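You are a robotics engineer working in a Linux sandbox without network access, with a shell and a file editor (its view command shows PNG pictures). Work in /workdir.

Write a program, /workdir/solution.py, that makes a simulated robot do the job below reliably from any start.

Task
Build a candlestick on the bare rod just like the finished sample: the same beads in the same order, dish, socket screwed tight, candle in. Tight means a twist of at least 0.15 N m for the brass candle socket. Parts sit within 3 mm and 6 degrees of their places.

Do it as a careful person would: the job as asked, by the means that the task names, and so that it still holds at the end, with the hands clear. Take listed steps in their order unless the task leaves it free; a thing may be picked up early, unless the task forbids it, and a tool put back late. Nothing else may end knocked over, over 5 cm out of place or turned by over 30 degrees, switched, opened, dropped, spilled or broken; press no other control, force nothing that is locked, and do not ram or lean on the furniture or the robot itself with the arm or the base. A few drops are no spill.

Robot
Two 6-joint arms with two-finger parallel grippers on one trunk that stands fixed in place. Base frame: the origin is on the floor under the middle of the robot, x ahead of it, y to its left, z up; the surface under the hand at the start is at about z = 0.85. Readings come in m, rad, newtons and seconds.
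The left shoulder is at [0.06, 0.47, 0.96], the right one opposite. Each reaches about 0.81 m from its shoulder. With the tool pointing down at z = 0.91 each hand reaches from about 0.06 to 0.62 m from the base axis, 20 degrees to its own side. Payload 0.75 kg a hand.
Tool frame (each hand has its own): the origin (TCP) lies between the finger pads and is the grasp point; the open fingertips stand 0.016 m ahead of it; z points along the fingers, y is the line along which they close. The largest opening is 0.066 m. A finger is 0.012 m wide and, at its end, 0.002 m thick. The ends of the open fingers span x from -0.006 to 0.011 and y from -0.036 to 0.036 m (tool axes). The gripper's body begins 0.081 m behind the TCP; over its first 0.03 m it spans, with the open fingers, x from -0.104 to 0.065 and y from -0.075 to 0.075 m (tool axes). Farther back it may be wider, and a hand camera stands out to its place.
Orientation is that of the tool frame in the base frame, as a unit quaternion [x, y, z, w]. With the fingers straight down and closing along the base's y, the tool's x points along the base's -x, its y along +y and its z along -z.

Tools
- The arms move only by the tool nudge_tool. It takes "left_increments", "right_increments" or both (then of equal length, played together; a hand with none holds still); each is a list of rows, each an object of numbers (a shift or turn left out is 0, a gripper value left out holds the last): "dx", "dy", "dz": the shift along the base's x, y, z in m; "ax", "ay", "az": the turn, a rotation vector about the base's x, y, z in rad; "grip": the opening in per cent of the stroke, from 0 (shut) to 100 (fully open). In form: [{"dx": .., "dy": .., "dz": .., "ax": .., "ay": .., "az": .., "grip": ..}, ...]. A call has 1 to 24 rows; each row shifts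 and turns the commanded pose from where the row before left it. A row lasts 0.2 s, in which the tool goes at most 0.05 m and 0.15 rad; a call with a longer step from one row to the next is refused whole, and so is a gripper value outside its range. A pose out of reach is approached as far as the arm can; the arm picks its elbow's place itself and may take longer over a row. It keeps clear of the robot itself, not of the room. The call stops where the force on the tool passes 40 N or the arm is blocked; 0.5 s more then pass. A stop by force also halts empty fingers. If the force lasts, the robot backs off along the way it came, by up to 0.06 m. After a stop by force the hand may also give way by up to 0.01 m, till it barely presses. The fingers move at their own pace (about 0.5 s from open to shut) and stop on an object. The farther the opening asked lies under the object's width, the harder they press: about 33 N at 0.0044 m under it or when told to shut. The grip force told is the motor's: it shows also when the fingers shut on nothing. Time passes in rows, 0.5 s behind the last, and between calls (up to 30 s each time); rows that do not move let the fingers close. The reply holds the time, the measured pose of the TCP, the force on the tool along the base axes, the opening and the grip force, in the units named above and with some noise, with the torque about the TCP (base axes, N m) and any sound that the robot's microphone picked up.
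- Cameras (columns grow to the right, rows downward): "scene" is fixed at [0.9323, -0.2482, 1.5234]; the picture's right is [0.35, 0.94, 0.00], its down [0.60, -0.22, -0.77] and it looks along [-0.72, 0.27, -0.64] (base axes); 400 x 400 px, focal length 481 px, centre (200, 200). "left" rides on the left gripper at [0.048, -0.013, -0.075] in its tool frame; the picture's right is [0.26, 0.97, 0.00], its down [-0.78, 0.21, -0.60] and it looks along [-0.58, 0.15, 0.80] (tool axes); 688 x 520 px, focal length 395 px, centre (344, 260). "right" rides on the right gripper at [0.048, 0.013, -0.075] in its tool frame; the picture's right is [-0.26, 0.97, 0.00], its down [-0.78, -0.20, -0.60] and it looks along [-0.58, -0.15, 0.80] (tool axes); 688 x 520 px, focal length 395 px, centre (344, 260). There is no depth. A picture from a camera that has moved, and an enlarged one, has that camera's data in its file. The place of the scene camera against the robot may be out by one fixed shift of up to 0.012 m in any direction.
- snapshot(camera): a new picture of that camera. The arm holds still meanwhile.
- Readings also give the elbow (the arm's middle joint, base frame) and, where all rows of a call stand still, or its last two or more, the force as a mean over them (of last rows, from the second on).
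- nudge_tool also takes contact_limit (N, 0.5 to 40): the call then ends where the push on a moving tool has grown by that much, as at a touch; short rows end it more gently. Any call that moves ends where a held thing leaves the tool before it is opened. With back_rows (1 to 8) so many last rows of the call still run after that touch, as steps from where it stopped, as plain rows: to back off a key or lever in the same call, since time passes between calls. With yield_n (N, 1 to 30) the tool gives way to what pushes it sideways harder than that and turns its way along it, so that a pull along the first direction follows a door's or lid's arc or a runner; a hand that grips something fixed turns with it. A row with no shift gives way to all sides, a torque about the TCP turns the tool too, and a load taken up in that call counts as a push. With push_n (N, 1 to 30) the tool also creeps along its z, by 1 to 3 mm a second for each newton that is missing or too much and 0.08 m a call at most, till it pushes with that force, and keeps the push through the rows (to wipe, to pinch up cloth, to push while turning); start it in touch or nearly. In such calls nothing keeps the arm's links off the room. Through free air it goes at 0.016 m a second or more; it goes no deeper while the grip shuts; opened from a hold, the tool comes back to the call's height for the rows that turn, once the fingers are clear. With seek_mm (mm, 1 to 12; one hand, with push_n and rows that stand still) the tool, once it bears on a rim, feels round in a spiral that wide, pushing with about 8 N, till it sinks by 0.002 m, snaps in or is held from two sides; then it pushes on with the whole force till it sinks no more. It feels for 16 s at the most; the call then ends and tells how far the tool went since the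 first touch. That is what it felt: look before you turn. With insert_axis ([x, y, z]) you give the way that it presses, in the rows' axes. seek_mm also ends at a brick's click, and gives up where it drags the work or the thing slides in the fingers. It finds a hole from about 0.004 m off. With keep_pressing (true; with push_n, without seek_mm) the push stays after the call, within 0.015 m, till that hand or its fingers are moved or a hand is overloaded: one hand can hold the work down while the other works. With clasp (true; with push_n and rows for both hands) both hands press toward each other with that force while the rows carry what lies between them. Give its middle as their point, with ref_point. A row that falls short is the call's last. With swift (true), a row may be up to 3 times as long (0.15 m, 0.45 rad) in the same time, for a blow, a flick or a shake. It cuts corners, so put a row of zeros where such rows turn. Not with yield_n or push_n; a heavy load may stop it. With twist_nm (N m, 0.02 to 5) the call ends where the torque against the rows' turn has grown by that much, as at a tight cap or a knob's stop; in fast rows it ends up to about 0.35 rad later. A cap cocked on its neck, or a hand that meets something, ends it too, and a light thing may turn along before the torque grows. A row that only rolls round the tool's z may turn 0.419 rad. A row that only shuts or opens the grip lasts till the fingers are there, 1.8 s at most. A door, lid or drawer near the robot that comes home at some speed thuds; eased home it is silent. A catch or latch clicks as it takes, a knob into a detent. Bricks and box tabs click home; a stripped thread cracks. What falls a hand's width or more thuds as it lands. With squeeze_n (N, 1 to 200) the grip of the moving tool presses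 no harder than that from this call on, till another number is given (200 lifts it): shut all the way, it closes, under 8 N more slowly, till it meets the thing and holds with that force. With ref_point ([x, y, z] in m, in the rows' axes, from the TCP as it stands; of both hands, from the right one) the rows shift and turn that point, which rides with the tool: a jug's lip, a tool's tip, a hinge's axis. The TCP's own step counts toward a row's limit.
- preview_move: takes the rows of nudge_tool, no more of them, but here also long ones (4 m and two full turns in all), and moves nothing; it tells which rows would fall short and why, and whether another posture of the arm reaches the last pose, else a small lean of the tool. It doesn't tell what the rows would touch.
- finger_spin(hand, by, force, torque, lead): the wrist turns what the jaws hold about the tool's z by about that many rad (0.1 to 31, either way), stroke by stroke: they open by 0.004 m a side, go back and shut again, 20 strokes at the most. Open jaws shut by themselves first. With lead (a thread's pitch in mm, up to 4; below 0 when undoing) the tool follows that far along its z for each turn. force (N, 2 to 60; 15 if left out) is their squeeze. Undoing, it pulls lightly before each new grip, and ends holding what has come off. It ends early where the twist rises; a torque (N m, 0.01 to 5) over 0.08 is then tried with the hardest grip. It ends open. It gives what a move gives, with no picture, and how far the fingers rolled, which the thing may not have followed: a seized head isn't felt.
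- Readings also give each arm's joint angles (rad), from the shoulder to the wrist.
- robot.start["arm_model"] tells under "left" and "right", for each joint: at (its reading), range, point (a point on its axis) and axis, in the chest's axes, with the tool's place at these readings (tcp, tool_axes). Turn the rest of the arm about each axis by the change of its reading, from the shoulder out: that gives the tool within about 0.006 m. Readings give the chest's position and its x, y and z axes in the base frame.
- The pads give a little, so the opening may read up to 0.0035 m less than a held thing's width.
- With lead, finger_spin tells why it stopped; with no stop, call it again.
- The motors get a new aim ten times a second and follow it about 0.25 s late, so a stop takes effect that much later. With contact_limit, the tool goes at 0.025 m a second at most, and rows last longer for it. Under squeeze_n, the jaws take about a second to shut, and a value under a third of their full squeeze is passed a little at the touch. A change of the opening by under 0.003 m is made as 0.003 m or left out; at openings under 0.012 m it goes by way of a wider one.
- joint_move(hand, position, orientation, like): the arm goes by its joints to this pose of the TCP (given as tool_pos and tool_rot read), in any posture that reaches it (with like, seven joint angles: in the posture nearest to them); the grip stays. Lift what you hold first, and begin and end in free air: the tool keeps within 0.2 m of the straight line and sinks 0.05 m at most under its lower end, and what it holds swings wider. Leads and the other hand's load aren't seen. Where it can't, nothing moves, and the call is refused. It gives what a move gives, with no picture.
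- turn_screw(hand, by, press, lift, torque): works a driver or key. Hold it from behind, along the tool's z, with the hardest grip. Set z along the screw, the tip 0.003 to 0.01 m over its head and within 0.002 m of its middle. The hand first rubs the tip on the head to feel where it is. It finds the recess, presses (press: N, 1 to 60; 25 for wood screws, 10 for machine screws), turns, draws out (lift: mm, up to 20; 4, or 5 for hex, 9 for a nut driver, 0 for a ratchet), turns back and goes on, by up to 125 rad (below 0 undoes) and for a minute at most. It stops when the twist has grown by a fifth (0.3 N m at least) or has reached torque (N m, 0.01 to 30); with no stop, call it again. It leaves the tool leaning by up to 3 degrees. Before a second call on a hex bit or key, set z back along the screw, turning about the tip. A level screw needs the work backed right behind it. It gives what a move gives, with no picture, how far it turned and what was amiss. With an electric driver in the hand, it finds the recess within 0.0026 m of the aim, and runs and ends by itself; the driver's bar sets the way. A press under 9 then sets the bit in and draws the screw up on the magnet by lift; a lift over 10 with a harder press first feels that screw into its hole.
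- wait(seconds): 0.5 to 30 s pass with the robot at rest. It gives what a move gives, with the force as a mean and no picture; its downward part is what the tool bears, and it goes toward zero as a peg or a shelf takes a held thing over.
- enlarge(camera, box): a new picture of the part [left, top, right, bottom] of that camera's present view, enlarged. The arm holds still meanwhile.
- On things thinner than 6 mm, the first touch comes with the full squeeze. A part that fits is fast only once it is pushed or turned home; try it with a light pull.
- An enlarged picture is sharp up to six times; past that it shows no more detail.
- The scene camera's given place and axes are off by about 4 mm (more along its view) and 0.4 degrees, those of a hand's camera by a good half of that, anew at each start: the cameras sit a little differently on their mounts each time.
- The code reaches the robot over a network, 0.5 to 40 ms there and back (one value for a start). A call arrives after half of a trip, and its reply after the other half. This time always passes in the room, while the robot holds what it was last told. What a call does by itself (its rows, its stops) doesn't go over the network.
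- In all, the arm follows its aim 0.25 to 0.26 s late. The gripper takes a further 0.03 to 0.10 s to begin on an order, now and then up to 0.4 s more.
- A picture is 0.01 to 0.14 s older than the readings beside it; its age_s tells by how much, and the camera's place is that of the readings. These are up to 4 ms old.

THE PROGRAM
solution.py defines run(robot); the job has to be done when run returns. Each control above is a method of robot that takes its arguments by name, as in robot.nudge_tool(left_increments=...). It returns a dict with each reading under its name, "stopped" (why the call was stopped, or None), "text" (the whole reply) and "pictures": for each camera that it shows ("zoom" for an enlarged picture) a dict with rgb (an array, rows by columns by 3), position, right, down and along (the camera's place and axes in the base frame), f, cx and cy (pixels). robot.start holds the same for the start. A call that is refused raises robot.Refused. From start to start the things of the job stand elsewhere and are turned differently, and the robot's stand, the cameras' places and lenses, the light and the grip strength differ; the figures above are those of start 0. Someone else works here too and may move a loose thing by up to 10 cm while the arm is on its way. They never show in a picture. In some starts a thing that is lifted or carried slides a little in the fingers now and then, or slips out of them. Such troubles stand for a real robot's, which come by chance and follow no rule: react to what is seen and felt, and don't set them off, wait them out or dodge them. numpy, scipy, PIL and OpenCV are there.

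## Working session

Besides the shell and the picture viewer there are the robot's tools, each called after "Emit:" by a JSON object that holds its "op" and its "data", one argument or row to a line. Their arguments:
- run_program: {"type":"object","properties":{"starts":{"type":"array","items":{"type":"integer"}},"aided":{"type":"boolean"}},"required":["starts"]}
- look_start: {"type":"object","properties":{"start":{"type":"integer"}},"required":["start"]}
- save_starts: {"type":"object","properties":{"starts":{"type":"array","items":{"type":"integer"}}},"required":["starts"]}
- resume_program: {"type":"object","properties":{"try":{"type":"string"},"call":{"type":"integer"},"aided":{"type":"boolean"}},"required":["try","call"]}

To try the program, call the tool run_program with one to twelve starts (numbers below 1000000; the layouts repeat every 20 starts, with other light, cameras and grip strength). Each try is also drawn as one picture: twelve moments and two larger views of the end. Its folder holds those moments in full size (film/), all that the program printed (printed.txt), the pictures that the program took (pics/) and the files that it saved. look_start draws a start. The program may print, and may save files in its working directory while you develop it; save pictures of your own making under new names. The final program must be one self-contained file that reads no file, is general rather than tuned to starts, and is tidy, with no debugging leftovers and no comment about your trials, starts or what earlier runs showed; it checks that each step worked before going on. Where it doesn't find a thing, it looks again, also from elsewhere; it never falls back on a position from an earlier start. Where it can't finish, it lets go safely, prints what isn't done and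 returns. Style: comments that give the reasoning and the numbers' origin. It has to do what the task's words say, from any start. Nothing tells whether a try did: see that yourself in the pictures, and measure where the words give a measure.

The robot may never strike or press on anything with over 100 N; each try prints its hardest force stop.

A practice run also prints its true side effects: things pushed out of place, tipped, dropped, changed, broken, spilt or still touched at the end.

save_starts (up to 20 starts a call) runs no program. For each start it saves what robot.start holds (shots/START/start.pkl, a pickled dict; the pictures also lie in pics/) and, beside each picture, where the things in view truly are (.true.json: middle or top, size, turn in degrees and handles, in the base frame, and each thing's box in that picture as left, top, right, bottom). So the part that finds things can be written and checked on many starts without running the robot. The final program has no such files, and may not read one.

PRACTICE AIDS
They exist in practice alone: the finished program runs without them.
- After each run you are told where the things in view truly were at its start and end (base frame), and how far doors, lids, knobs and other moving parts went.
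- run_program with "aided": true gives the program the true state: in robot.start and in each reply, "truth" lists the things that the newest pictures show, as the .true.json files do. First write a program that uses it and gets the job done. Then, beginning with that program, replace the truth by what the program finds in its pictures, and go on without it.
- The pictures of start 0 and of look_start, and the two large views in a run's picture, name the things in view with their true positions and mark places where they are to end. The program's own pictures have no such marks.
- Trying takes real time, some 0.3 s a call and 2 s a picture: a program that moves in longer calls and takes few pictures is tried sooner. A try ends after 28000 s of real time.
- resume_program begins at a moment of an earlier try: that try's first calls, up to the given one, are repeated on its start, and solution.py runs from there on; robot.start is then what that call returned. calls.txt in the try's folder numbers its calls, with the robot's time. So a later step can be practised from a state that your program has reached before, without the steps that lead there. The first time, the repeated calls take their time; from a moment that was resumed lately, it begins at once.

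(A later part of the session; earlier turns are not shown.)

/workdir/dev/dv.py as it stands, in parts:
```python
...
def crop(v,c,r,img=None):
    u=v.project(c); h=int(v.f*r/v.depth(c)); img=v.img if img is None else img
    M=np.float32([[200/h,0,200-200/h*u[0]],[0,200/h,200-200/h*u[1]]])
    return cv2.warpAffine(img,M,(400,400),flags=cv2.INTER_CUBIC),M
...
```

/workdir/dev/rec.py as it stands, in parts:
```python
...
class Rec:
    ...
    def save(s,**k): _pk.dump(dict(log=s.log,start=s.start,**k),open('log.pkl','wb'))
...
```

View /tmp/slip_053.png

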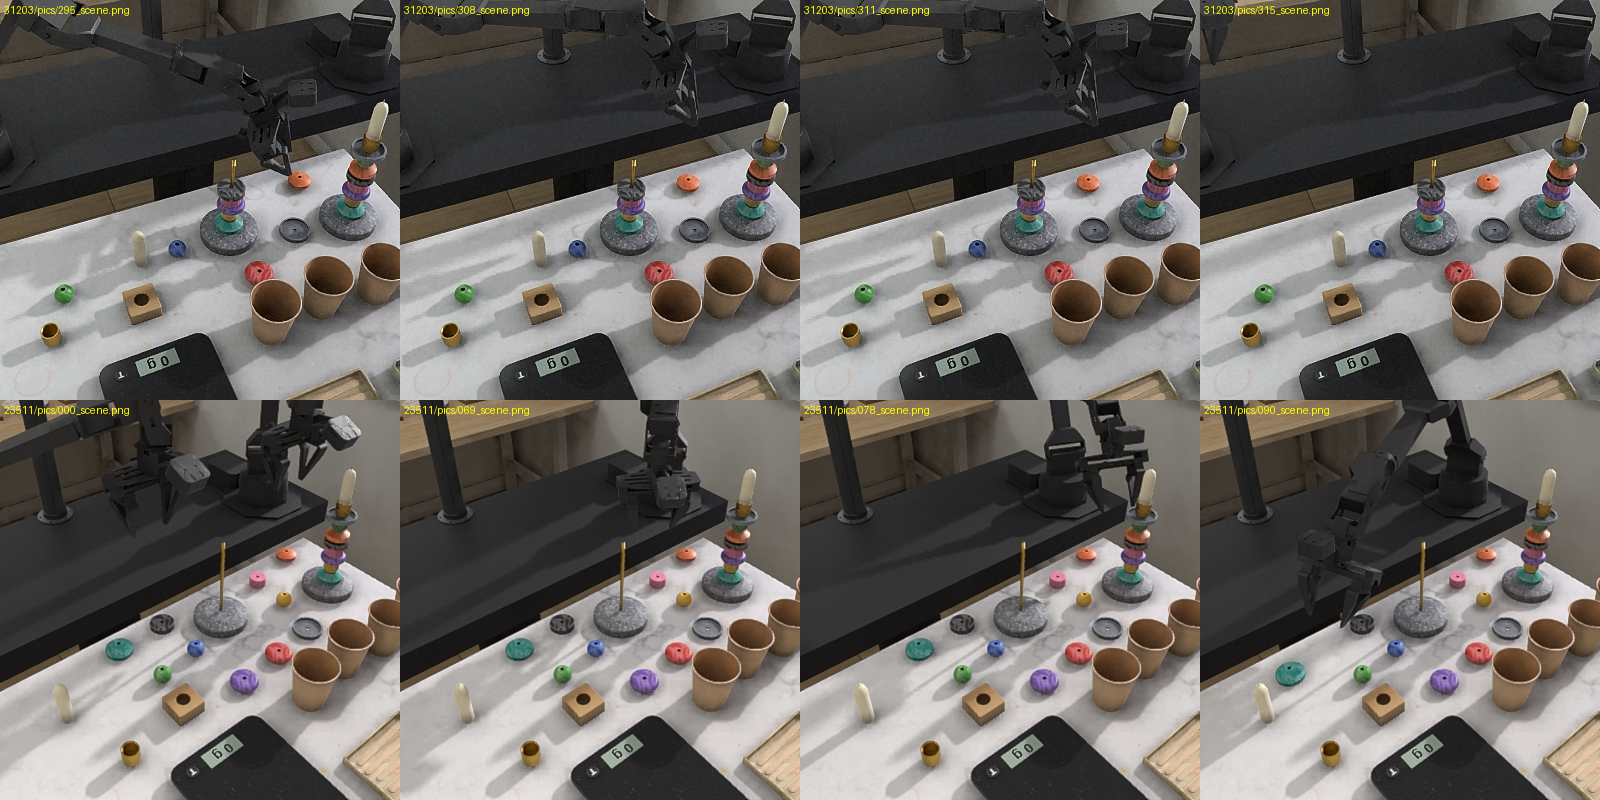

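Emit:
{"op": "run_program", "data": {
  "starts": [41000,42101,43202,44304,45405,46507,47617,48718,49808,50919,51003,52111]
}}

```text
start 41000: the program ran to its end; ended at 952 s after 758 calls; force stops 0; side effects: none; picture: runs/054_start41000/film.png
truly, at the start (base frame, m): candlestick foot middle [0.35, 0.022, 0.939], turned -86.0 degrees; teal cone bead middle [0.351, -0.186, 0.86], turned -40.0 degrees; yellow ball bead middle [0.26, 0.008, 0.863], turned 159.0 degrees; purple ring bead middle [0.457, -0.054, 0.857], turned -79.0 degrees; pink drum bead middle [0.312, 0.238, 0.861], turned -4.0 degrees; black disc bead middle [0.275, -0.088, 0.856], turned -93.0 degrees; orange spindle bead middle [0.323, 0.142, 0.86], turned -43.0 degrees; green ball bead middle [0.275, -0.231, 0.863], turned -159.0 degrees; grey drip dish middle [0.441, 0.135, 0.855], turned -88.0 degrees; cream candle middle [0.27, -0.177, 0.89], turned 46.0 degrees; brass candle socket middle [0.375, -0.306, 0.865], turned 119.0 degrees; finished sample candlestick middle [0.405, 0.256, 0.98], turned -83.0 degrees; blue ball bead middle [0.356, -0.08, 0.863], turned -90.0 degrees; clean paper cup middle [0.54, 0.285, 0.892], turned -95.0 degrees; clean paper cup middle [0.55, 0.19, 0.892], turned -40.0 degrees; candle block middle [0.438, -0.17, 0.862], turned -90.0 degrees
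truly, at the end (base frame, m): candlestick foot middle [0.35, 0.022, 0.939], turned -89.0 degrees; teal cone bead middle [0.35, 0.022, 0.884], turned -67.0 degrees; yellow ball bead middle [0.349, 0.021, 0.907], turned -161.0 degrees; purple ring bead middle [0.35, 0.022, 0.927], turned -69.0 degrees; pink drum bead middle [0.35, 0.021, 0.945], turned -45.0 degrees; black disc bead middle [0.35, 0.022, 0.962], turned -109.0 degrees; orange spindle bead middle [0.35, 0.021, 0.978], turned -92.0 degrees; green ball bead middle [0.35, 0.021, 1.001], turned 169.0 degrees; grey drip dish middle [0.35, 0.021, 1.018], turned -143.0 degrees; cream candle middle [0.35, 0.021, 1.07], turned 63.0 degrees; brass candle socket middle [0.35, 0.022, 1.033], turned 157.0 degrees; finished sample candlestick middle [0.405, 0.256, 0.98], turned -83.0 degrees; candle block middle [0.438, -0.17, 0.862], turned -90.0 degrees; clean paper cup middle [0.54, 0.285, 0.892], turned -95.0 degrees; blue ball bead middle [0.356, -0.08, 0.863], turned -90.0 degrees; scale tare button middle [0.544, -0.235, 0.869], slid to -0.0 (shut 0.0, open 0.002)
truly, parts that move: scale tare button slides from 0 (shut) to 2 (open) mm: -0 at the start, -0 to -0 on the way, -0 at the end
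The teal bead is in place.
The yellow bead is in place.
The purple bead is in place.
The pink bead is in place.
The black bead is in place.
The orange bead is in place.
The green bead is in place.
The dish is in place.
The socket is in place.
The candle is in place.
The socket is tight: at least 0.171 N m.

start 42101: the program ran to its end; ended at 969 s after 785 calls; force stops 0; side effects: none; picture: runs/054_start42101/film.png
truly, at the start (base frame, m): candlestick foot middle [0.335, 0.068, 0.939], turned -91.0 degrees; teal cone bead middle [0.429, -0.205, 0.86], turned -75.0 degrees; yellow ball bead middle [0.258, 0.221, 0.863], turned 102.0 degrees; purple ring bead middle [0.44, -0.031, 0.857], turned -84.0 degrees; pink drum bead middle [0.295, 0.29, 0.861], turned 147.0 degrees; black disc bead middle [0.288, -0.03, 0.856], turned -90.0 degrees; orange spindle bead middle [0.325, 0.162, 0.86], turned -95.0 degrees; green ball bead middle [0.378, -0.103, 0.863], turned -4.0 degrees; grey drip dish middle [0.433, 0.18, 0.855], turned -115.0 degrees; cream candle middle [0.282, -0.189, 0.89], turned 110.0 degrees; brass candle socket middle [0.332, -0.234, 0.865], turned 13.0 degrees; blue ball bead middle [0.356, -0.03, 0.863], turned -90.0 degrees; finished sample candlestick middle [0.419, 0.311, 0.98], turned -76.0 degrees; candle block middle [0.438, -0.12, 0.862], turned -90.0 degrees; red ring bead middle [0.452, 0.08, 0.857], turned -90.0 degrees; clean paper cup middle [0.54, 0.335, 0.892], turned -95.0 degrees
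truly, at the end (base frame, m): candlestick foot middle [0.338, 0.068, 0.939], turned -93.0 degrees; teal cone bead middle [0.338, 0.068, 0.884], turned -98.0 degrees; yellow ball bead middle [0.338, 0.069, 0.907], turned 161.0 degrees; purple ring bead middle [0.338, 0.068, 0.927], turned -102.0 degrees; pink drum bead middle [0.338, 0.068, 0.945], turned 148.0 degrees; black disc bead middle [0.338, 0.068, 0.962], turned -59.0 degrees; orange spindle bead middle [0.338, 0.068, 0.978], turned -70.0 degrees; green ball bead middle [0.337, 0.068, 1.001], turned 40.0 degrees; grey drip dish middle [0.337, 0.068, 1.018], turned -159.0 degrees; cream candle middle [0.338, 0.068, 1.07], turned 127.0 degrees; brass candle socket middle [0.338, 0.068, 1.033], turned -45.0 degrees; finished sample candlestick middle [0.419, 0.311, 0.98], turned -76.0 degrees; clean paper cup middle [0.54, 0.335, 0.892], turned -95.0 degrees; clean paper cup middle [0.55, 0.24, 0.892], turned -40.0 degrees; candle block middle [0.438, -0.12, 0.862], turned -90.0 degrees
truly, parts that move: scale tare button slides from 0 (shut) to 2 (open) mm: -0 at the start, -0 to -0 on the way, -0 at the end
The teal bead is in place.
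The yellow bead is in place.
The purple bead is in place.
The pink bead is in place.
The black bead is in place.
The orange bead is in place.
The green bead is in place.
The dish is in place.
The socket is in place.
The candle is in place.
The socket is tight: at least 0.162 N m.

start 43202: the program ran to its end; ended at 991 s after 791 calls; force stops 0; side effects: none; picture: runs/054_start43202/film.png
truly, at the start (base frame, m): candlestick foot middle [0.354, 0.037, 0.939], turned -87.0 degrees; teal cone bead middle [0.349, -0.198, 0.86], turned -87.0 degrees; yellow ball bead middle [0.287, 0.149, 0.863], turned -47.0 degrees; purple ring bead middle [0.44, -0.087, 0.857], turned 125.0 degrees; pink drum bead middle [0.249, 0.225, 0.861], turned -59.0 degrees; black disc bead middle [0.291, -0.069, 0.856], turned 178.0 degrees; orange spindle bead middle [0.355, 0.139, 0.86], turned -93.0 degrees; green ball bead middle [0.302, -0.315, 0.863], turned 63.0 degrees; grey drip dish middle [0.444, 0.141, 0.855], turned -89.0 degrees; cream candle middle [0.314, -0.128, 0.89], turned 7.0 degrees; brass candle socket middle [0.393, -0.266, 0.865], turned -164.0 degrees; blue ball bead middle [0.356, -0.08, 0.863], turned -90.0 degrees; finished sample candlestick middle [0.41, 0.256, 0.98], turned -85.0 degrees; candle block middle [0.438, -0.17, 0.862], turned -90.0 degrees; red ring bead middle [0.452, 0.03, 0.857], turned -90.0 degrees; clean paper cup middle [0.55, 0.0, 0.892], turned -80.0 degrees
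truly, at the end (base frame, m): candlestick foot middle [0.352, 0.04, 0.939], turned -90.0 degrees; teal cone bead middle [0.353, 0.04, 0.884], turned -146.0 degrees; yellow ball bead middle [0.352, 0.039, 0.907], turned -68.0 degrees; purple ring bead middle [0.352, 0.04, 0.927], turned 88.0 degrees; pink drum bead middle [0.353, 0.04, 0.945], turned -7.0 degrees; black disc bead middle [0.352, 0.04, 0.962], turned -153.0 degrees; orange spindle bead middle [0.352, 0.04, 0.978], turned -103.0 degrees; green ball bead middle [0.352, 0.04, 1.001], turned 127.0 degrees; grey drip dish middle [0.352, 0.04, 1.018], turned -139.0 degrees; cream candle middle [0.352, 0.039, 1.07], turned 13.0 degrees; brass candle socket middle [0.352, 0.04, 1.033], turned -131.0 degrees; finished sample candlestick middle [0.41, 0.256, 0.98], turned -85.0 degrees; candle block middle [0.438, -0.17, 0.862], turned -90.0 degrees; clean paper cup middle [0.54, 0.285, 0.892], turned -95.0 degrees; blue ball bead middle [0.356, -0.08, 0.863], turned -90.0 degrees; scale tare button middle [0.544, -0.235, 0.869], slid to -0.0 (shut 0.0, open 0.002)
truly, parts that move: scale tare button slides from 0 (shut) to 2 (open) mm: -0 at the start, -0 to -0 on the way, -0 at the end
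The teal bead is in place.
The yellow bead is in place.
The purple bead is in place.
The pink bead is in place.
Setback: the fingers missed it.
The black bead is in place.
The orange bead is in place.
The green bead is in place.
The dish is in place.
The socket is in place.
The candle is in place.
The socket is tight: at least 0.171 N m.

start 44304: the program ran to its end; ended at 975 s after 775 calls; force stops 0; side effects: none; picture: runs/054_start44304/film.png
truly, at the start (base frame, m): candlestick foot middle [0.32, -0.03, 0.939], turned -97.0 degrees; teal cone bead middle [0.313, -0.348, 0.86], turned -11.0 degrees; yellow ball bead middle [0.274, 0.245, 0.863], turned 101.0 degrees; purple ring bead middle [0.471, -0.152, 0.857], turned -83.0 degrees; pink drum bead middle [0.379, 0.116, 0.861], turned 168.0 degrees; black disc bead middle [0.279, -0.136, 0.856], turned -93.0 degrees; orange spindle bead middle [0.292, 0.091, 0.86], turned -97.0 degrees; green ball bead middle [0.267, -0.213, 0.863], turned -6.0 degrees; grey drip dish middle [0.446, 0.101, 0.854], turned -4.0 degrees; cream candle middle [0.295, -0.274, 0.89], turned -43.0 degrees; brass candle socket middle [0.405, -0.297, 0.865], turned 151.0 degrees; finished sample candlestick middle [0.404, 0.215, 0.98], turned -75.0 degrees; blue ball bead middle [0.356, -0.13, 0.863], turned -90.0 degrees; red ring bead middle [0.452, -0.02, 0.857], turned -90.0 degrees; candle block middle [0.438, -0.22, 0.862], turned -90.0 degrees; clean paper cup middle [0.55, 0.14, 0.892], turned -40.0 degrees
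truly, at the end (base frame, m): candlestick foot middle [0.32, -0.032, 0.939], turned -98.0 degrees; teal cone bead middle [0.32, -0.032, 0.884], turned 7.0 degrees; yellow ball bead middle [0.32, -0.032, 0.907], turned 141.0 degrees; purple ring bead middle [0.319, -0.032, 0.927], turned -81.0 degrees; pink drum bead middle [0.319, -0.031, 0.945], turned 92.0 degrees; black disc bead middle [0.319, -0.031, 0.962], turned -44.0 degrees; orange spindle bead middle [0.32, -0.032, 0.978], turned -72.0 degrees; green ball bead middle [0.319, -0.032, 1.001], turned 41.0 degrees; grey drip dish middle [0.319, -0.032, 1.018], turned -72.0 degrees; cream candle middle [0.32, -0.032, 1.07], turned 12.0 degrees; brass candle socket middle [0.32, -0.032, 1.033], turned 107.0 degrees; finished sample candlestick middle [0.404, 0.215, 0.98], turned -75.0 degrees; candle block middle [0.438, -0.22, 0.862], turned -90.0 degrees; blue ball bead middle [0.356, -0.13, 0.863], turned -90.0 degrees; scale tare button middle [0.544, -0.285, 0.869], slid to -0.0 (shut 0.0, open 0.002); clean paper cup middle [0.54, 0.235, 0.892], turned -95.0 degrees
truly, parts that move: scale tare button slides from 0 (shut) to 2 (open) mm: -0 at the start, -0 to -0 on the way, -0 at the end
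The teal bead is in place.
The yellow bead is in place.
The purple bead is in place.
The pink bead is in place.
The black bead is in place.
The orange bead is in place.
The green bead is in place.
The dish is in place.
The socket is in place.
The candle is in place.
The socket is tight: at least 0.165 N m.

start 45405: the program ran to its end; ended at 987 s after 811 calls; force stops 0; side effects: none; picture: runs/054_start45405/film.png
truly, at the start (base frame, m): candlestick foot middle [0.399, -0.013, 0.939], turned -88.0 degrees; teal cone bead middle [0.403, -0.217, 0.86], turned -94.0 degrees; yellow ball bead middle [0.308, 0.111, 0.863], turned 101.0 degrees; purple ring bead middle [0.497, -0.132, 0.857], turned 38.0 degrees; pink drum bead middle [0.322, 0.177, 0.861], turned 158.0 degrees; black disc bead middle [0.321, -0.129, 0.856], turned 95.0 degrees; orange spindle bead middle [0.379, 0.089, 0.86], turned -77.0 degrees; green ball bead middle [0.481, -0.317, 0.863], turned -12.0 degrees; grey drip dish middle [0.475, 0.101, 0.855], turned -102.0 degrees; cream candle middle [0.319, -0.279, 0.89], turned 117.0 degrees; brass candle socket middle [0.382, -0.295, 0.865], turned -65.0 degrees; finished sample candlestick middle [0.422, 0.212, 0.98], turned -81.0 degrees; blue ball bead middle [0.406, -0.13, 0.863], turned -90.0 degrees; candle block middle [0.488, -0.22, 0.862], turned -90.0 degrees; red ring bead middle [0.502, -0.02, 0.857], turned -90.0 degrees; clean paper cup middle [0.59, 0.235, 0.892], turned -95.0 degrees
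truly, at the end (base frame, m): candlestick foot middle [0.399, -0.014, 0.939], turned -88.0 degrees; teal cone bead middle [0.398, -0.014, 0.884], turned -106.0 degrees; yellow ball bead middle [0.399, -0.014, 0.907], turned 107.0 degrees; purple ring bead middle [0.399, -0.014, 0.927], turned 43.0 degrees; pink drum bead middle [0.399, -0.013, 0.945], turned 110.0 degrees; black disc bead middle [0.399, -0.014, 0.962], turned 106.0 degrees; orange spindle bead middle [0.399, -0.014, 0.978], turned -116.0 degrees; green ball bead middle [0.399, -0.013, 1.001], turned -17.0 degrees; grey drip dish middle [0.399, -0.014, 1.018], turned -97.0 degrees; cream candle middle [0.399, -0.014, 1.07], turned 169.0 degrees; brass candle socket middle [0.399, -0.014, 1.033], turned -135.0 degrees; finished sample candlestick middle [0.422, 0.212, 0.98], turned -81.0 degrees; candle block middle [0.488, -0.22, 0.862], turned -90.0 degrees; blue ball bead middle [0.406, -0.13, 0.863], turned -90.0 degrees
truly, parts that move: scale tare button slides from 0 (shut) to 2 (open) mm: -0 at the start, -0 to -0 on the way, -0 at the end
The teal bead is in place.
The yellow bead is in place.
The purple bead is in place.
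The pink bead is in place.
The black bead is in place.
The orange bead is in place.
The green bead is in place.
The dish is in place.
The socket is in place.
The candle is in place.
The socket is tight: at least 0.167 N m.

start 46507: the program ran to its end; ended at 1086 s after 860 calls; force stops 0; side effects: none; picture: runs/054_start46507/film.png
truly, at the start (base frame, m): candlestick foot middle [0.406, -0.045, 0.939], turned -94.0 degrees; teal cone bead middle [0.357, -0.311, 0.86], turned -25.0 degrees; yellow ball bead middle [0.399, 0.051, 0.863], turned 32.0 degrees; purple ring bead middle [0.473, -0.158, 0.857], turned -100.0 degrees; pink drum bead middle [0.503, 0.06, 0.861], turned -13.0 degrees; black disc bead middle [0.35, -0.189, 0.856], turned -88.0 degrees; orange spindle bead middle [0.303, -0.109, 0.86], turned 108.0 degrees; green ball bead middle [0.504, -0.342, 0.863], turned -44.0 degrees; grey drip dish middle [0.306, 0.162, 0.854], turned 88.0 degrees; cream candle middle [0.454, -0.429, 0.89], turned -119.0 degrees; brass candle socket middle [0.329, -0.458, 0.865], turned -165.0 degrees; candle block middle [0.488, -0.27, 0.862], turned -90.0 degrees; blue ball bead middle [0.406, -0.18, 0.863], turned -90.0 degrees; finished sample candlestick middle [0.45, 0.166, 0.98], turned -76.0 degrees; scale tare button middle [0.594, -0.335, 0.869], slid to -0.0 (shut 0.0, open 0.002); red ring bead middle [0.502, -0.07, 0.857], turned -90.0 degrees
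truly, at the end (base frame, m): candlestick foot middle [0.403, -0.051, 0.939], turned -99.0 degrees; teal cone bead middle [0.403, -0.051, 0.884], turned 52.0 degrees; yellow ball bead middle [0.402, -0.052, 0.907], turned -8.0 degrees; purple ring bead middle [0.403, -0.051, 0.927], turned -72.0 degrees; pink drum bead middle [0.403, -0.052, 0.945], turned -76.0 degrees; black disc bead middle [0.402, -0.051, 0.962], turned -23.0 degrees; orange spindle bead middle [0.403, -0.051, 0.978], turned 115.0 degrees; green ball bead middle [0.403, -0.052, 1.001], turned -46.0 degrees; grey drip dish middle [0.403, -0.052, 1.018], turned 83.0 degrees; cream candle middle [0.403, -0.051, 1.07], turned -39.0 degrees; brass candle socket middle [0.403, -0.051, 1.033], turned 169.0 degrees; finished sample candlestick middle [0.45, 0.166, 0.98], turned -76.0 degrees; blue ball bead middle [0.406, -0.18, 0.863], turned -90.0 degrees; candle block middle [0.488, -0.27, 0.862], turned -90.0 degrees
truly, parts that move: scale tare button slides from 0 (shut) to 2 (open) mm: -0 at the start, -0 to -0 on the way, -0 at the end
The teal bead is in place.
The yellow bead is in place.
The purple bead is in place.
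The pink bead is in place.
The black bead is in place.
The orange bead is in place.
Setback: stopped in row 5 (right hand): the held thing left the tool; the commanded pose is now the measured one.
Setback: it isn't where it was.
Setback: the arm is too short for this grip.
The green bead is in place.
Setback: stopped in row 1 (right hand): the held thing left the tool; the commanded pose is now the measured one.
The dish is in place.
The socket is in place.
The candle is in place.
The socket is tight: at least 0.179 N m.

start 47617: the program ran to its end; ended at 931 s after 760 calls; force stops 0; side effects: none; picture: runs/054_start47617/film.png
truly, at the start (base frame, m): candlestick foot middle [0.376, 0.094, 0.939], turned 89.0 degrees; teal cone bead middle [0.358, -0.105, 0.86], turned -67.0 degrees; yellow ball bead middle [0.317, 0.211, 0.863], turned -112.0 degrees; purple ring bead middle [0.509, -0.022, 0.857], turned -74.0 degrees; pink drum bead middle [0.306, 0.324, 0.861], turned 164.0 degrees; black disc bead middle [0.332, -0.03, 0.856], turned -95.0 degrees; orange spindle bead middle [0.406, 0.194, 0.86], turned -94.0 degrees; green ball bead middle [0.343, -0.216, 0.863], turned 17.0 degrees; grey drip dish middle [0.485, 0.174, 0.855], turned -91.0 degrees; cream candle middle [0.515, -0.215, 0.89], turned 115.0 degrees; brass candle socket middle [0.429, -0.182, 0.865], turned -13.0 degrees; finished sample candlestick middle [0.464, 0.295, 0.98], turned -81.0 degrees; blue ball bead middle [0.406, -0.03, 0.863], turned -90.0 degrees; candle block middle [0.488, -0.12, 0.862], turned -90.0 degrees; red ring bead middle [0.502, 0.08, 0.857], turned -90.0 degrees; clean paper cup middle [0.59, 0.335, 0.892], turned -95.0 degrees
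truly, at the end (base frame, m): candlestick foot middle [0.375, 0.095, 0.939], turned 89.0 degrees; teal cone bead middle [0.375, 0.095, 0.884], turned -18.0 degrees; yellow ball bead middle [0.375, 0.095, 0.907], turned -52.0 degrees; purple ring bead middle [0.376, 0.096, 0.927], turned -33.0 degrees; pink drum bead middle [0.375, 0.095, 0.945], turned 166.0 degrees; black disc bead middle [0.376, 0.096, 0.962], turned -95.0 degrees; orange spindle bead middle [0.375, 0.095, 0.978], turned -106.0 degrees; green ball bead middle [0.375, 0.095, 1.001], turned 76.0 degrees; grey drip dish middle [0.375, 0.095, 1.018], turned -155.0 degrees; cream candle middle [0.375, 0.096, 1.07], turned -179.0 degrees; brass candle socket middle [0.375, 0.095, 1.033], turned -61.0 degrees; finished sample candlestick middle [0.464, 0.295, 0.98], turned -81.0 degrees
truly, parts that move: scale tare button slides from 0 (shut) to 2 (open) mm: -0 at the start, -0 to -0 on the way, -0 at the end
Setback: it isn't where it was.
The teal bead is in place.
The yellow bead is in place.
The purple bead is in place.
The pink bead is in place.
The black bead is in place.
The orange bead is in place.
The green bead is in place.
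The dish is in place.
The socket is in place.
The candle is in place.
The socket is tight: at least 0.168 N m.

start 48718: the program ran to its end; ended at 1066 s after 874 calls; force stops 0; side effects: none; picture: runs/054_start48718/film.png
truly, at the start (base frame, m): candlestick foot middle [0.395, -0.02, 0.939], turned -90.0 degrees; teal cone bead middle [0.353, -0.244, 0.86], turned 18.0 degrees; yellow ball bead middle [0.31, -0.012, 0.863], turned -112.0 degrees; purple ring bead middle [0.48, -0.126, 0.857], turned 170.0 degrees; pink drum bead middle [0.314, 0.169, 0.861], turned 22.0 degrees; black disc bead middle [0.346, -0.118, 0.856], turned -105.0 degrees; orange spindle bead middle [0.379, 0.092, 0.86], turned 43.0 degrees; green ball bead middle [0.459, -0.299, 0.863], turned -41.0 degrees; grey drip dish middle [0.482, 0.108, 0.855], turned -93.0 degrees; cream candle middle [0.387, -0.317, 0.89], turned 171.0 degrees; brass candle socket middle [0.42, -0.212, 0.865], turned 38.0 degrees; finished sample candlestick middle [0.444, 0.211, 0.98], turned -82.0 degrees; blue ball bead middle [0.406, -0.13, 0.863], turned -90.0 degrees; clean paper cup middle [0.59, 0.235, 0.892], turned -95.0 degrees; candle block middle [0.488, -0.22, 0.862], turned -90.0 degrees; clean paper cup middle [0.6, 0.14, 0.892], turned -40.0 degrees
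truly, at the end (base frame, m): candlestick foot middle [0.395, -0.024, 0.939], turned -94.0 degrees; teal cone bead middle [0.395, -0.024, 0.884], turned 86.0 degrees; yellow ball bead middle [0.396, -0.023, 0.907], turned -148.0 degrees; purple ring bead middle [0.395, -0.023, 0.927], turned -152.0 degrees; pink drum bead middle [0.396, -0.024, 0.945], turned 53.0 degrees; black disc bead middle [0.396, -0.024, 0.962], turned -67.0 degrees; orange spindle bead middle [0.396, -0.023, 0.978], turned -1.0 degrees; green ball bead middle [0.395, -0.023, 1.001], turned -107.0 degrees; grey drip dish middle [0.395, -0.024, 1.018], turned -137.0 degrees; cream candle middle [0.395, -0.024, 1.07], turned 166.0 degrees; brass candle socket middle [0.395, -0.024, 1.033], turned 58.0 degrees; finished sample candlestick middle [0.444, 0.211, 0.98], turned -82.0 degrees; candle block middle [0.488, -0.22, 0.862], turned -90.0 degrees; blue ball bead middle [0.406, -0.13, 0.863], turned -90.0 degrees
truly, parts that move: scale tare button slides from 0 (shut) to 2 (open) mm: -0 at the start, -0 to -0 on the way, -0 at the end
The teal bead is in place.
The yellow bead is in place.
The purple bead is in place.
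The pink bead is in place.
The black bead is in place.
The orange bead is in place.
The green bead is in place.
The dish is in place.
The socket is in place.
The candle is in place.
The socket is tight: at least 0.173 N m.

start 49808: the program ran to its end; ended at 1056 s after 872 calls; force stops 0; side effects: none; picture: runs/054_start49808/film.png
truly, at the start (base frame, m): candlestick foot middle [0.405, -0.032, 0.939], turned -95.0 degrees; teal cone bead middle [0.327, -0.287, 0.86], turned -30.0 degrees; yellow ball bead middle [0.317, 0.106, 0.863], turned -129.0 degrees; purple ring bead middle [0.474, -0.134, 0.857], turned -86.0 degrees; pink drum bead middle [0.318, 0.187, 0.861], turned -104.0 degrees; black disc bead middle [0.303, 0.014, 0.856], turned 1.0 degrees; orange spindle bead middle [0.406, 0.08, 0.86], turned -94.0 degrees; green ball bead middle [0.39, -0.384, 0.863], turned 0.0 degrees; grey drip dish middle [0.487, 0.076, 0.855], turned -82.0 degrees; cream candle middle [0.335, -0.168, 0.89], turned -72.0 degrees; brass candle socket middle [0.371, -0.222, 0.865], turned -99.0 degrees; blue ball bead middle [0.406, -0.13, 0.863], turned -90.0 degrees; finished sample candlestick middle [0.443, 0.188, 0.98], turned -83.0 degrees; candle block middle [0.488, -0.22, 0.862], turned -90.0 degrees; red ring bead middle [0.502, -0.02, 0.857], turned -90.0 degrees; clean paper cup middle [0.6, -0.05, 0.892], turned -80.0 degrees
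truly, at the end (base frame, m): candlestick foot middle [0.406, -0.04, 0.939], turned -99.0 degrees; teal cone bead middle [0.406, -0.04, 0.884], turned 57.0 degrees; yellow ball bead middle [0.407, -0.039, 0.907], turned -129.0 degrees; purple ring bead middle [0.407, -0.039, 0.927], turned -129.0 degrees; pink drum bead middle [0.406, -0.039, 0.945], turned -75.0 degrees; black disc bead middle [0.407, -0.039, 0.962], turned 19.0 degrees; orange spindle bead middle [0.407, -0.039, 0.978], turned -138.0 degrees; green ball bead middle [0.407, -0.039, 1.001], turned 78.0 degrees; grey drip dish middle [0.406, -0.04, 1.018], turned -51.0 degrees; cream candle middle [0.407, -0.04, 1.07], turned -32.0 degrees; brass candle socket middle [0.406, -0.04, 1.033], turned -164.0 degrees; finished sample candlestick middle [0.443, 0.188, 0.98], turned -83.0 degrees; blue ball bead middle [0.406, -0.13, 0.863], turned -90.0 degrees; candle block middle [0.488, -0.22, 0.862], turned -90.0 degrees
truly, parts that move: scale tare button slides from 0 (shut) to 2 (open) mm: -0 at the start, -0 to -0 on the way, -0 at the end
Setback: it isn't where it was.
The teal bead is in place.
The yellow bead is in place.
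The purple bead is in place.
The pink bead is in place.
The black bead is in place.
The orange bead is in place.
The green bead is in place.
The dish is in place.
The socket is in place.
The candle is in place.
The socket is tight: at least 0.152 N m.

start 50919: the program ran to its end; ended at 978 s after 764 calls; force stops 0; side effects: none; picture: runs/054_start50919/film.png
truly, at the start (base frame, m): candlestick foot middle [0.348, -0.032, 0.939], turned -92.0 degrees; teal cone bead middle [0.276, -0.201, 0.86], turned 87.0 degrees; yellow ball bead middle [0.258, -0.059, 0.863], turned 117.0 degrees; purple ring bead middle [0.455, -0.107, 0.857], turned -76.0 degrees; pink drum bead middle [0.285, 0.213, 0.861], turned 118.0 degrees; black disc bead middle [0.288, -0.13, 0.856], turned -90.0 degrees; orange spindle bead middle [0.308, 0.079, 0.86], turned 11.0 degrees; green ball bead middle [0.449, -0.303, 0.863], turned 57.0 degrees; grey drip dish middle [0.407, 0.075, 0.855], turned -83.0 degrees; cream candle middle [0.38, -0.21, 0.896], turned -120.0 degrees; brass candle socket middle [0.344, -0.381, 0.865], turned -85.0 degrees; finished sample candlestick middle [0.415, 0.209, 0.98], turned -69.0 degrees; blue ball bead middle [0.356, -0.13, 0.863], turned -90.0 degrees; candle block middle [0.38, -0.21, 0.862], turned -120.0 degrees; clean paper cup middle [0.55, 0.14, 0.892], turned -40.0 degrees; red ring bead middle [0.452, -0.02, 0.857], turned -90.0 degrees
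truly, at the end (base frame, m): candlestick foot middle [0.347, -0.035, 0.939], turned -94.0 degrees; teal cone bead middle [0.347, -0.035, 0.884], turned 33.0 degrees; yellow ball bead middle [0.347, -0.034, 0.907], turned 102.0 degrees; purple ring bead middle [0.347, -0.035, 0.927], turned -64.0 degrees; pink drum bead middle [0.346, -0.035, 0.945], turned 144.0 degrees; black disc bead middle [0.346, -0.035, 0.962], turned -118.0 degrees; orange spindle bead middle [0.346, -0.035, 0.978], turned 33.0 degrees; green ball bead middle [0.346, -0.035, 1.001], turned 46.0 degrees; grey drip dish middle [0.346, -0.035, 1.018], turned -118.0 degrees; cream candle middle [0.346, -0.034, 1.07], turned -68.0 degrees; brass candle socket middle [0.347, -0.035, 1.033], turned -44.0 degrees; finished sample candlestick middle [0.415, 0.209, 0.98], turned -69.0 degrees; candle block middle [0.38, -0.211, 0.862], turned -120.0 degrees; blue ball bead middle [0.356, -0.13, 0.863], turned -90.0 degrees; scale tare button middle [0.544, -0.285, 0.869], slid to -0.0 (shut 0.0, open 0.002); clean paper cup middle [0.54, 0.235, 0.892], turned -95.0 degrees
truly, parts that move: scale tare button slides from 0 (shut) to 2 (open) mm: -0 at the start, -0 to -0 on the way, -0 at the end
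The teal bead is in place.
The yellow bead is in place.
The purple bead is in place.
The pink bead is in place.
The black bead is in place.
The orange bead is in place.
The green bead is in place.
The dish is in place.
The socket is in place.
Setback: it isn't where it was.
The candle is in place.
The socket is tight: at least 0.168 N m.

start 51003: the program ran to its end; ended at 956 s after 777 calls; force stops 0; side effects: none; picture: runs/054_start51003/film.png
truly, at the start (base frame, m): candlestick foot middle [0.447, -0.078, 0.939], turned -95.0 degrees; teal cone bead middle [0.366, -0.271, 0.86], turned -92.0 degrees; yellow ball bead middle [0.405, 0.023, 0.863], turned -86.0 degrees; purple ring bead middle [0.546, -0.136, 0.857], turned -89.0 degrees; pink drum bead middle [0.383, 0.195, 0.861], turned -56.0 degrees; black disc bead middle [0.363, -0.181, 0.856], turned -87.0 degrees; orange spindle bead middle [0.382, 0.104, 0.86], turned 94.0 degrees; green ball bead middle [0.475, -0.38, 0.863], turned 102.0 degrees; grey drip dish middle [0.488, 0.035, 0.855], turned -103.0 degrees; cream candle middle [0.452, -0.246, 0.89], turned -72.0 degrees; brass candle socket middle [0.543, -0.413, 0.865], turned -52.0 degrees; finished sample candlestick middle [0.498, 0.14, 0.98], turned -87.0 degrees; blue ball bead middle [0.456, -0.18, 0.863], turned -90.0 degrees; red ring bead middle [0.552, -0.07, 0.857], turned -90.0 degrees; clean paper cup middle [0.64, -0.005, 0.892], turned -125.0 degrees; clean paper cup middle [0.65, 0.09, 0.892], turned -40.0 degrees
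truly, at the end (base frame, m): candlestick foot middle [0.447, -0.078, 0.939], turned -95.0 degrees; teal cone bead middle [0.447, -0.078, 0.884], turned -23.0 degrees; yellow ball bead middle [0.446, -0.078, 0.907], turned -55.0 degrees; purple ring bead middle [0.446, -0.079, 0.927], turned -102.0 degrees; pink drum bead middle [0.447, -0.078, 0.945], turned -112.0 degrees; black disc bead middle [0.447, -0.078, 0.962], turned -47.0 degrees; orange spindle bead middle [0.446, -0.079, 0.978], turned 78.0 degrees; green ball bead middle [0.446, -0.079, 1.001], turned 177.0 degrees; grey drip dish middle [0.447, -0.079, 1.018], turned -31.0 degrees; cream candle middle [0.447, -0.078, 1.07], turned -23.0 degrees; brass candle socket middle [0.447, -0.078, 1.033], turned -12.0 degrees; blue ball bead middle [0.456, -0.18, 0.863], turned -90.0 degrees; finished sample candlestick middle [0.498, 0.14, 0.98], turned -87.0 degrees; candle block middle [0.538, -0.27, 0.862], turned -90.0 degrees
truly, parts that move: scale tare button slides from 0 (shut) to 2 (open) mm: -0 at the start, -0 to -0 on the way, -0 at the end
The teal bead is in place.
The yellow bead is in place.
The purple bead is in place.
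The pink bead is in place.
The black bead is in place.
The orange bead is in place.
The green bead is in place.
The dish is in place.
The socket is in place.
The candle is in place.
The socket is tight: at least 0.170 N m.

start 52111: the program ran to its end; ended at 993 s after 802 calls; force stops 0; side effects: none; picture: runs/054_start52111/film.png
truly, at the start (base frame, m): candlestick foot middle [0.365, 0.063, 0.939], turned -91.0 degrees; teal cone bead middle [0.316, -0.132, 0.86], turned 136.0 degrees; yellow ball bead middle [0.409, 0.189, 0.863], turned 135.0 degrees; purple ring bead middle [0.511, -0.01, 0.857], turned -82.0 degrees; pink drum bead middle [0.331, 0.192, 0.861], turned -65.0 degrees; black disc bead middle [0.311, -0.035, 0.856], turned -90.0 degrees; orange spindle bead middle [0.303, 0.305, 0.86], turned 175.0 degrees; green ball bead middle [0.418, -0.11, 0.863], turned -169.0 degrees; grey drip dish middle [0.489, 0.17, 0.855], turned -87.0 degrees; cream candle middle [0.391, -0.273, 0.89], turned 109.0 degrees; brass candle socket middle [0.515, -0.235, 0.865], turned -159.0 degrees; finished sample candlestick middle [0.428, 0.297, 0.98], turned -87.0 degrees; blue ball bead middle [0.406, -0.03, 0.863], turned -90.0 degrees; clean paper cup middle [0.59, 0.335, 0.892], turned -95.0 degrees; candle block middle [0.488, -0.12, 0.862], turned -90.0 degrees; red ring bead middle [0.502, 0.08, 0.857], turned -90.0 degrees
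truly, at the end (base frame, m): candlestick foot middle [0.363, 0.064, 0.939], turned -91.0 degrees; teal cone bead middle [0.363, 0.064, 0.884], turned 178.0 degrees; yellow ball bead middle [0.362, 0.064, 0.907], turned 106.0 degrees; purple ring bead middle [0.362, 0.063, 0.927], turned -67.0 degrees; pink drum bead middle [0.363, 0.063, 0.945], turned -98.0 degrees; black disc bead middle [0.363, 0.063, 0.962], turned -55.0 degrees; orange spindle bead middle [0.363, 0.064, 0.978], turned -165.0 degrees; green ball bead middle [0.363, 0.064, 1.001], turned -121.0 degrees; grey drip dish middle [0.362, 0.064, 1.018], turned -118.0 degrees; cream candle middle [0.363, 0.064, 1.07], turned 105.0 degrees; brass candle socket middle [0.363, 0.064, 1.033], turned -131.0 degrees; finished sample candlestick middle [0.428, 0.297, 0.98], turned -87.0 degrees
truly, parts that move: scale tare button slides from 0 (shut) to 2 (open) mm: -0 at the start, -0 to -0 on the way, -0 at the end
The teal bead is in place.
The yellow bead is in place.
The purple bead is in place.
The pink bead is in place.
The black bead is in place.
The orange bead is in place.
The green bead is in place.
The dish is in place.
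The socket is in place.
The candle is in place.
The socket is tight: at least 0.167 N m.
```

```bash
cd /workdir && python3 - <<'P'
import glob
from PIL import Image, ImageDraw
ds=sorted(glob.glob('runs/054_start*'))
W=400
M=Image.new('RGB',(4*W,3*W))
for i,d in enumerate(ds):
    f=sorted(glob.glob(d+'/film/11_*'))[0]
    im=Image.open(f).convert('RGB')
    w,h=im.size
    im=im.crop(((w-h)//2,0,(w+h)//2,h)).resize((W,W))
    ImageDraw.Draw(im).text((4,4),d.split('start')[1],fill='yellow')
    M.paste(im,((i%4)*W,(i//4)*W))
M.save('/tmp/ends_054.png')
P
for s in 43202 46507 47617 49808 50919; do echo $s; ls runs/054_start$s/pics | grep scene.png | sed 's/_scene.png//' | tr '\n' ' '; echo; done; cmp solution.py /tmp/solution_053.py && echo unchanged
```

```text
43202
000 004 006 008 071 073 075 080 087 108 122 128 155 169 173 193 207 214 237 249 253 267 270 274 281 301 312 318 343 353 358 378 387 393 412 420 425 448 460 792 799 821 
46507
000 004 006 008 069 071 073 078 084 104 118 125 154 168 175 207 220 227 254 262 267 284 295 301 326 334 340 352 355 358 366 370 388 401 410 415 428 431 435 442 462 470 475 496 510 864 870 890 
47617
000 004 006 008 069 071 073 079 088 091 096 104 129 143 149 175 189 194 215 229 234 255 267 272 290 301 305 324 334 339 367 376 383 400 408 413 439 451 763 768 791 
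49808
000 004 006 008 071 073 075 080 088 091 094 101 123 137 143 166 180 185 213 227 232 256 264 270 301 312 317 341 349 354 377 386 392 411 419 424 450 464 879 885 904 
50919
000 004 006 008 071 073 075 080 086 118 133 140 166 180 188 208 221 226 251 263 268 293 304 310 335 345 350 370 379 385 405 413 418 438 453 761 769 773 794 
unchanged
```

View /tmp/ends_054.png

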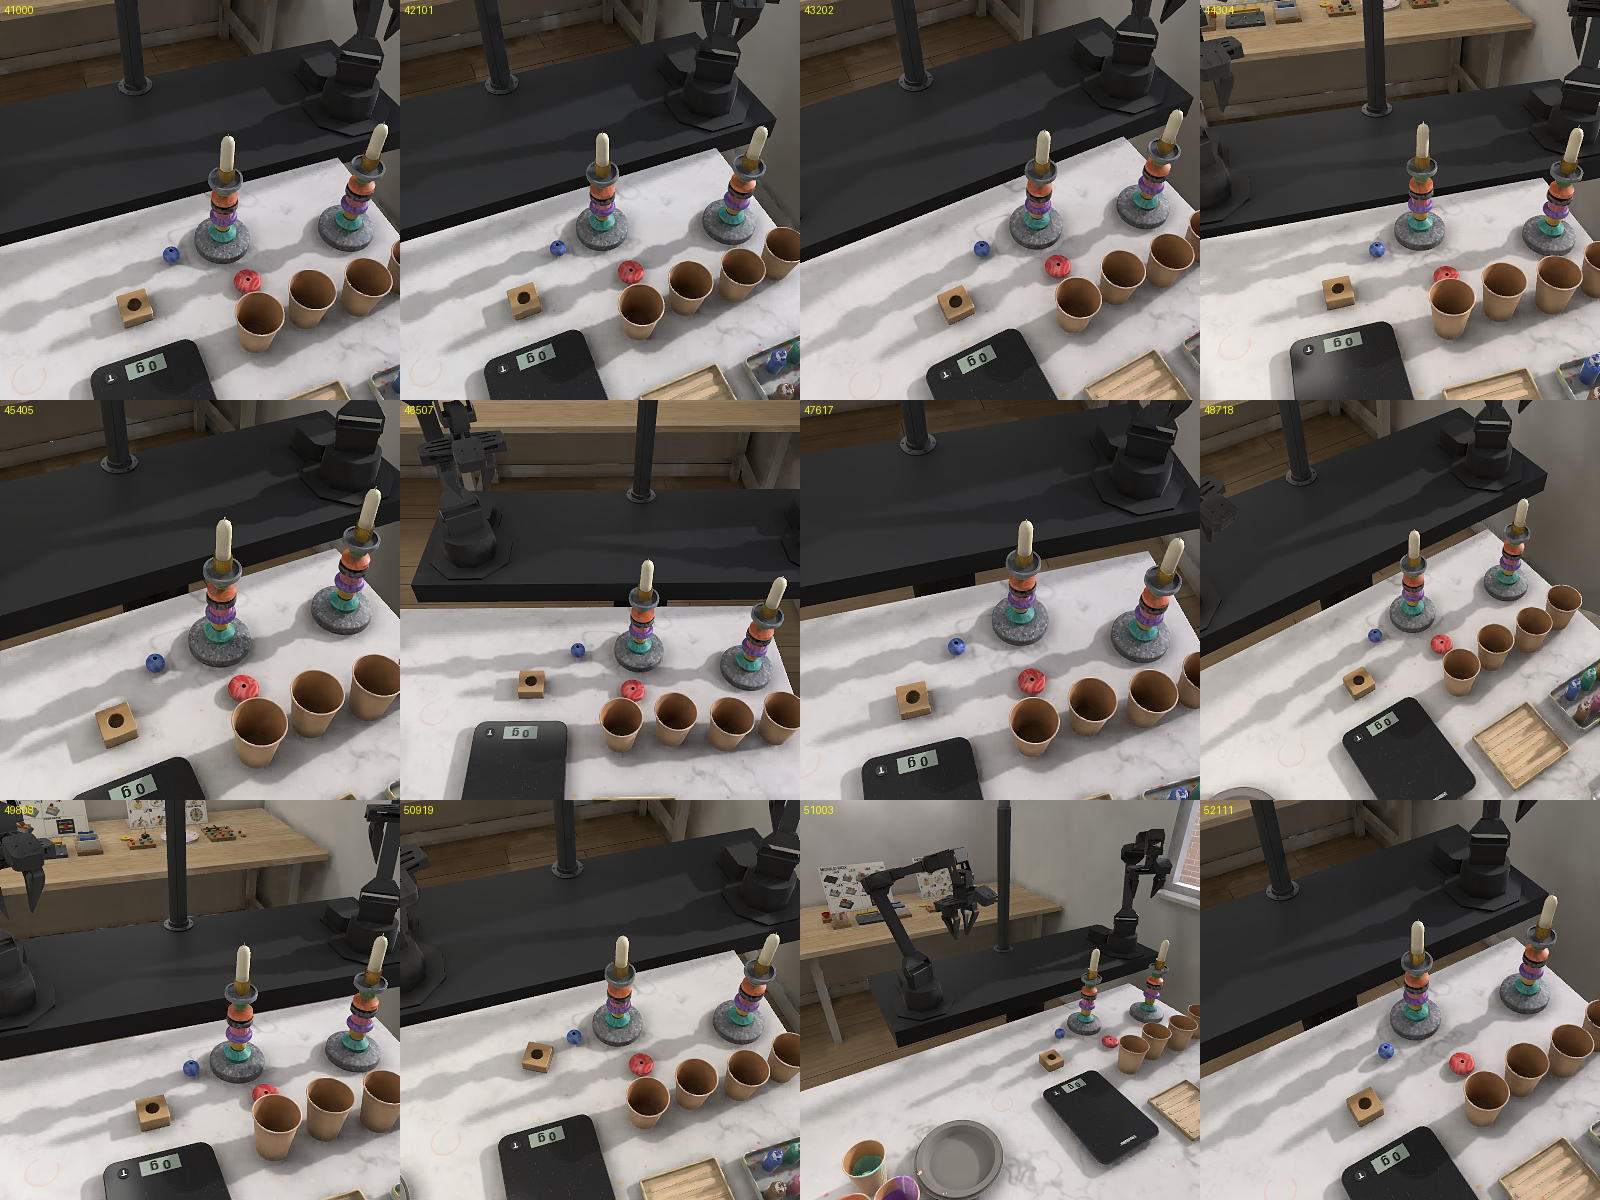

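```bash
cd /workdir && python3 - <<'P'
from PIL import Image, ImageDraw
L=[('43202',['253','267','270','281']),('46507',['340','352','358','370']),('46507',['415','428','435','442']),('47617',['079','088']),('49808',['080','088']),('50919',['453','761','769','773'])]
fs=[(s,n) for s,ns in L for n in ns]
W=400
M=Image.new('RGB',(4*W,5*W))
for i,(s,n) in enumerate(fs):
    im=Image.open(f'runs/054_start{s}/pics/{n}_scene.png').convert('RGB').resize((W,W))
    ImageDraw.Draw(im).text((4,4),s+' '+n,fill='yellow')
    M.paste(im,((i%4)*W,(i//4)*W))
M.save('/tmp/set_054.png')
P
```

```text
(no output)
```

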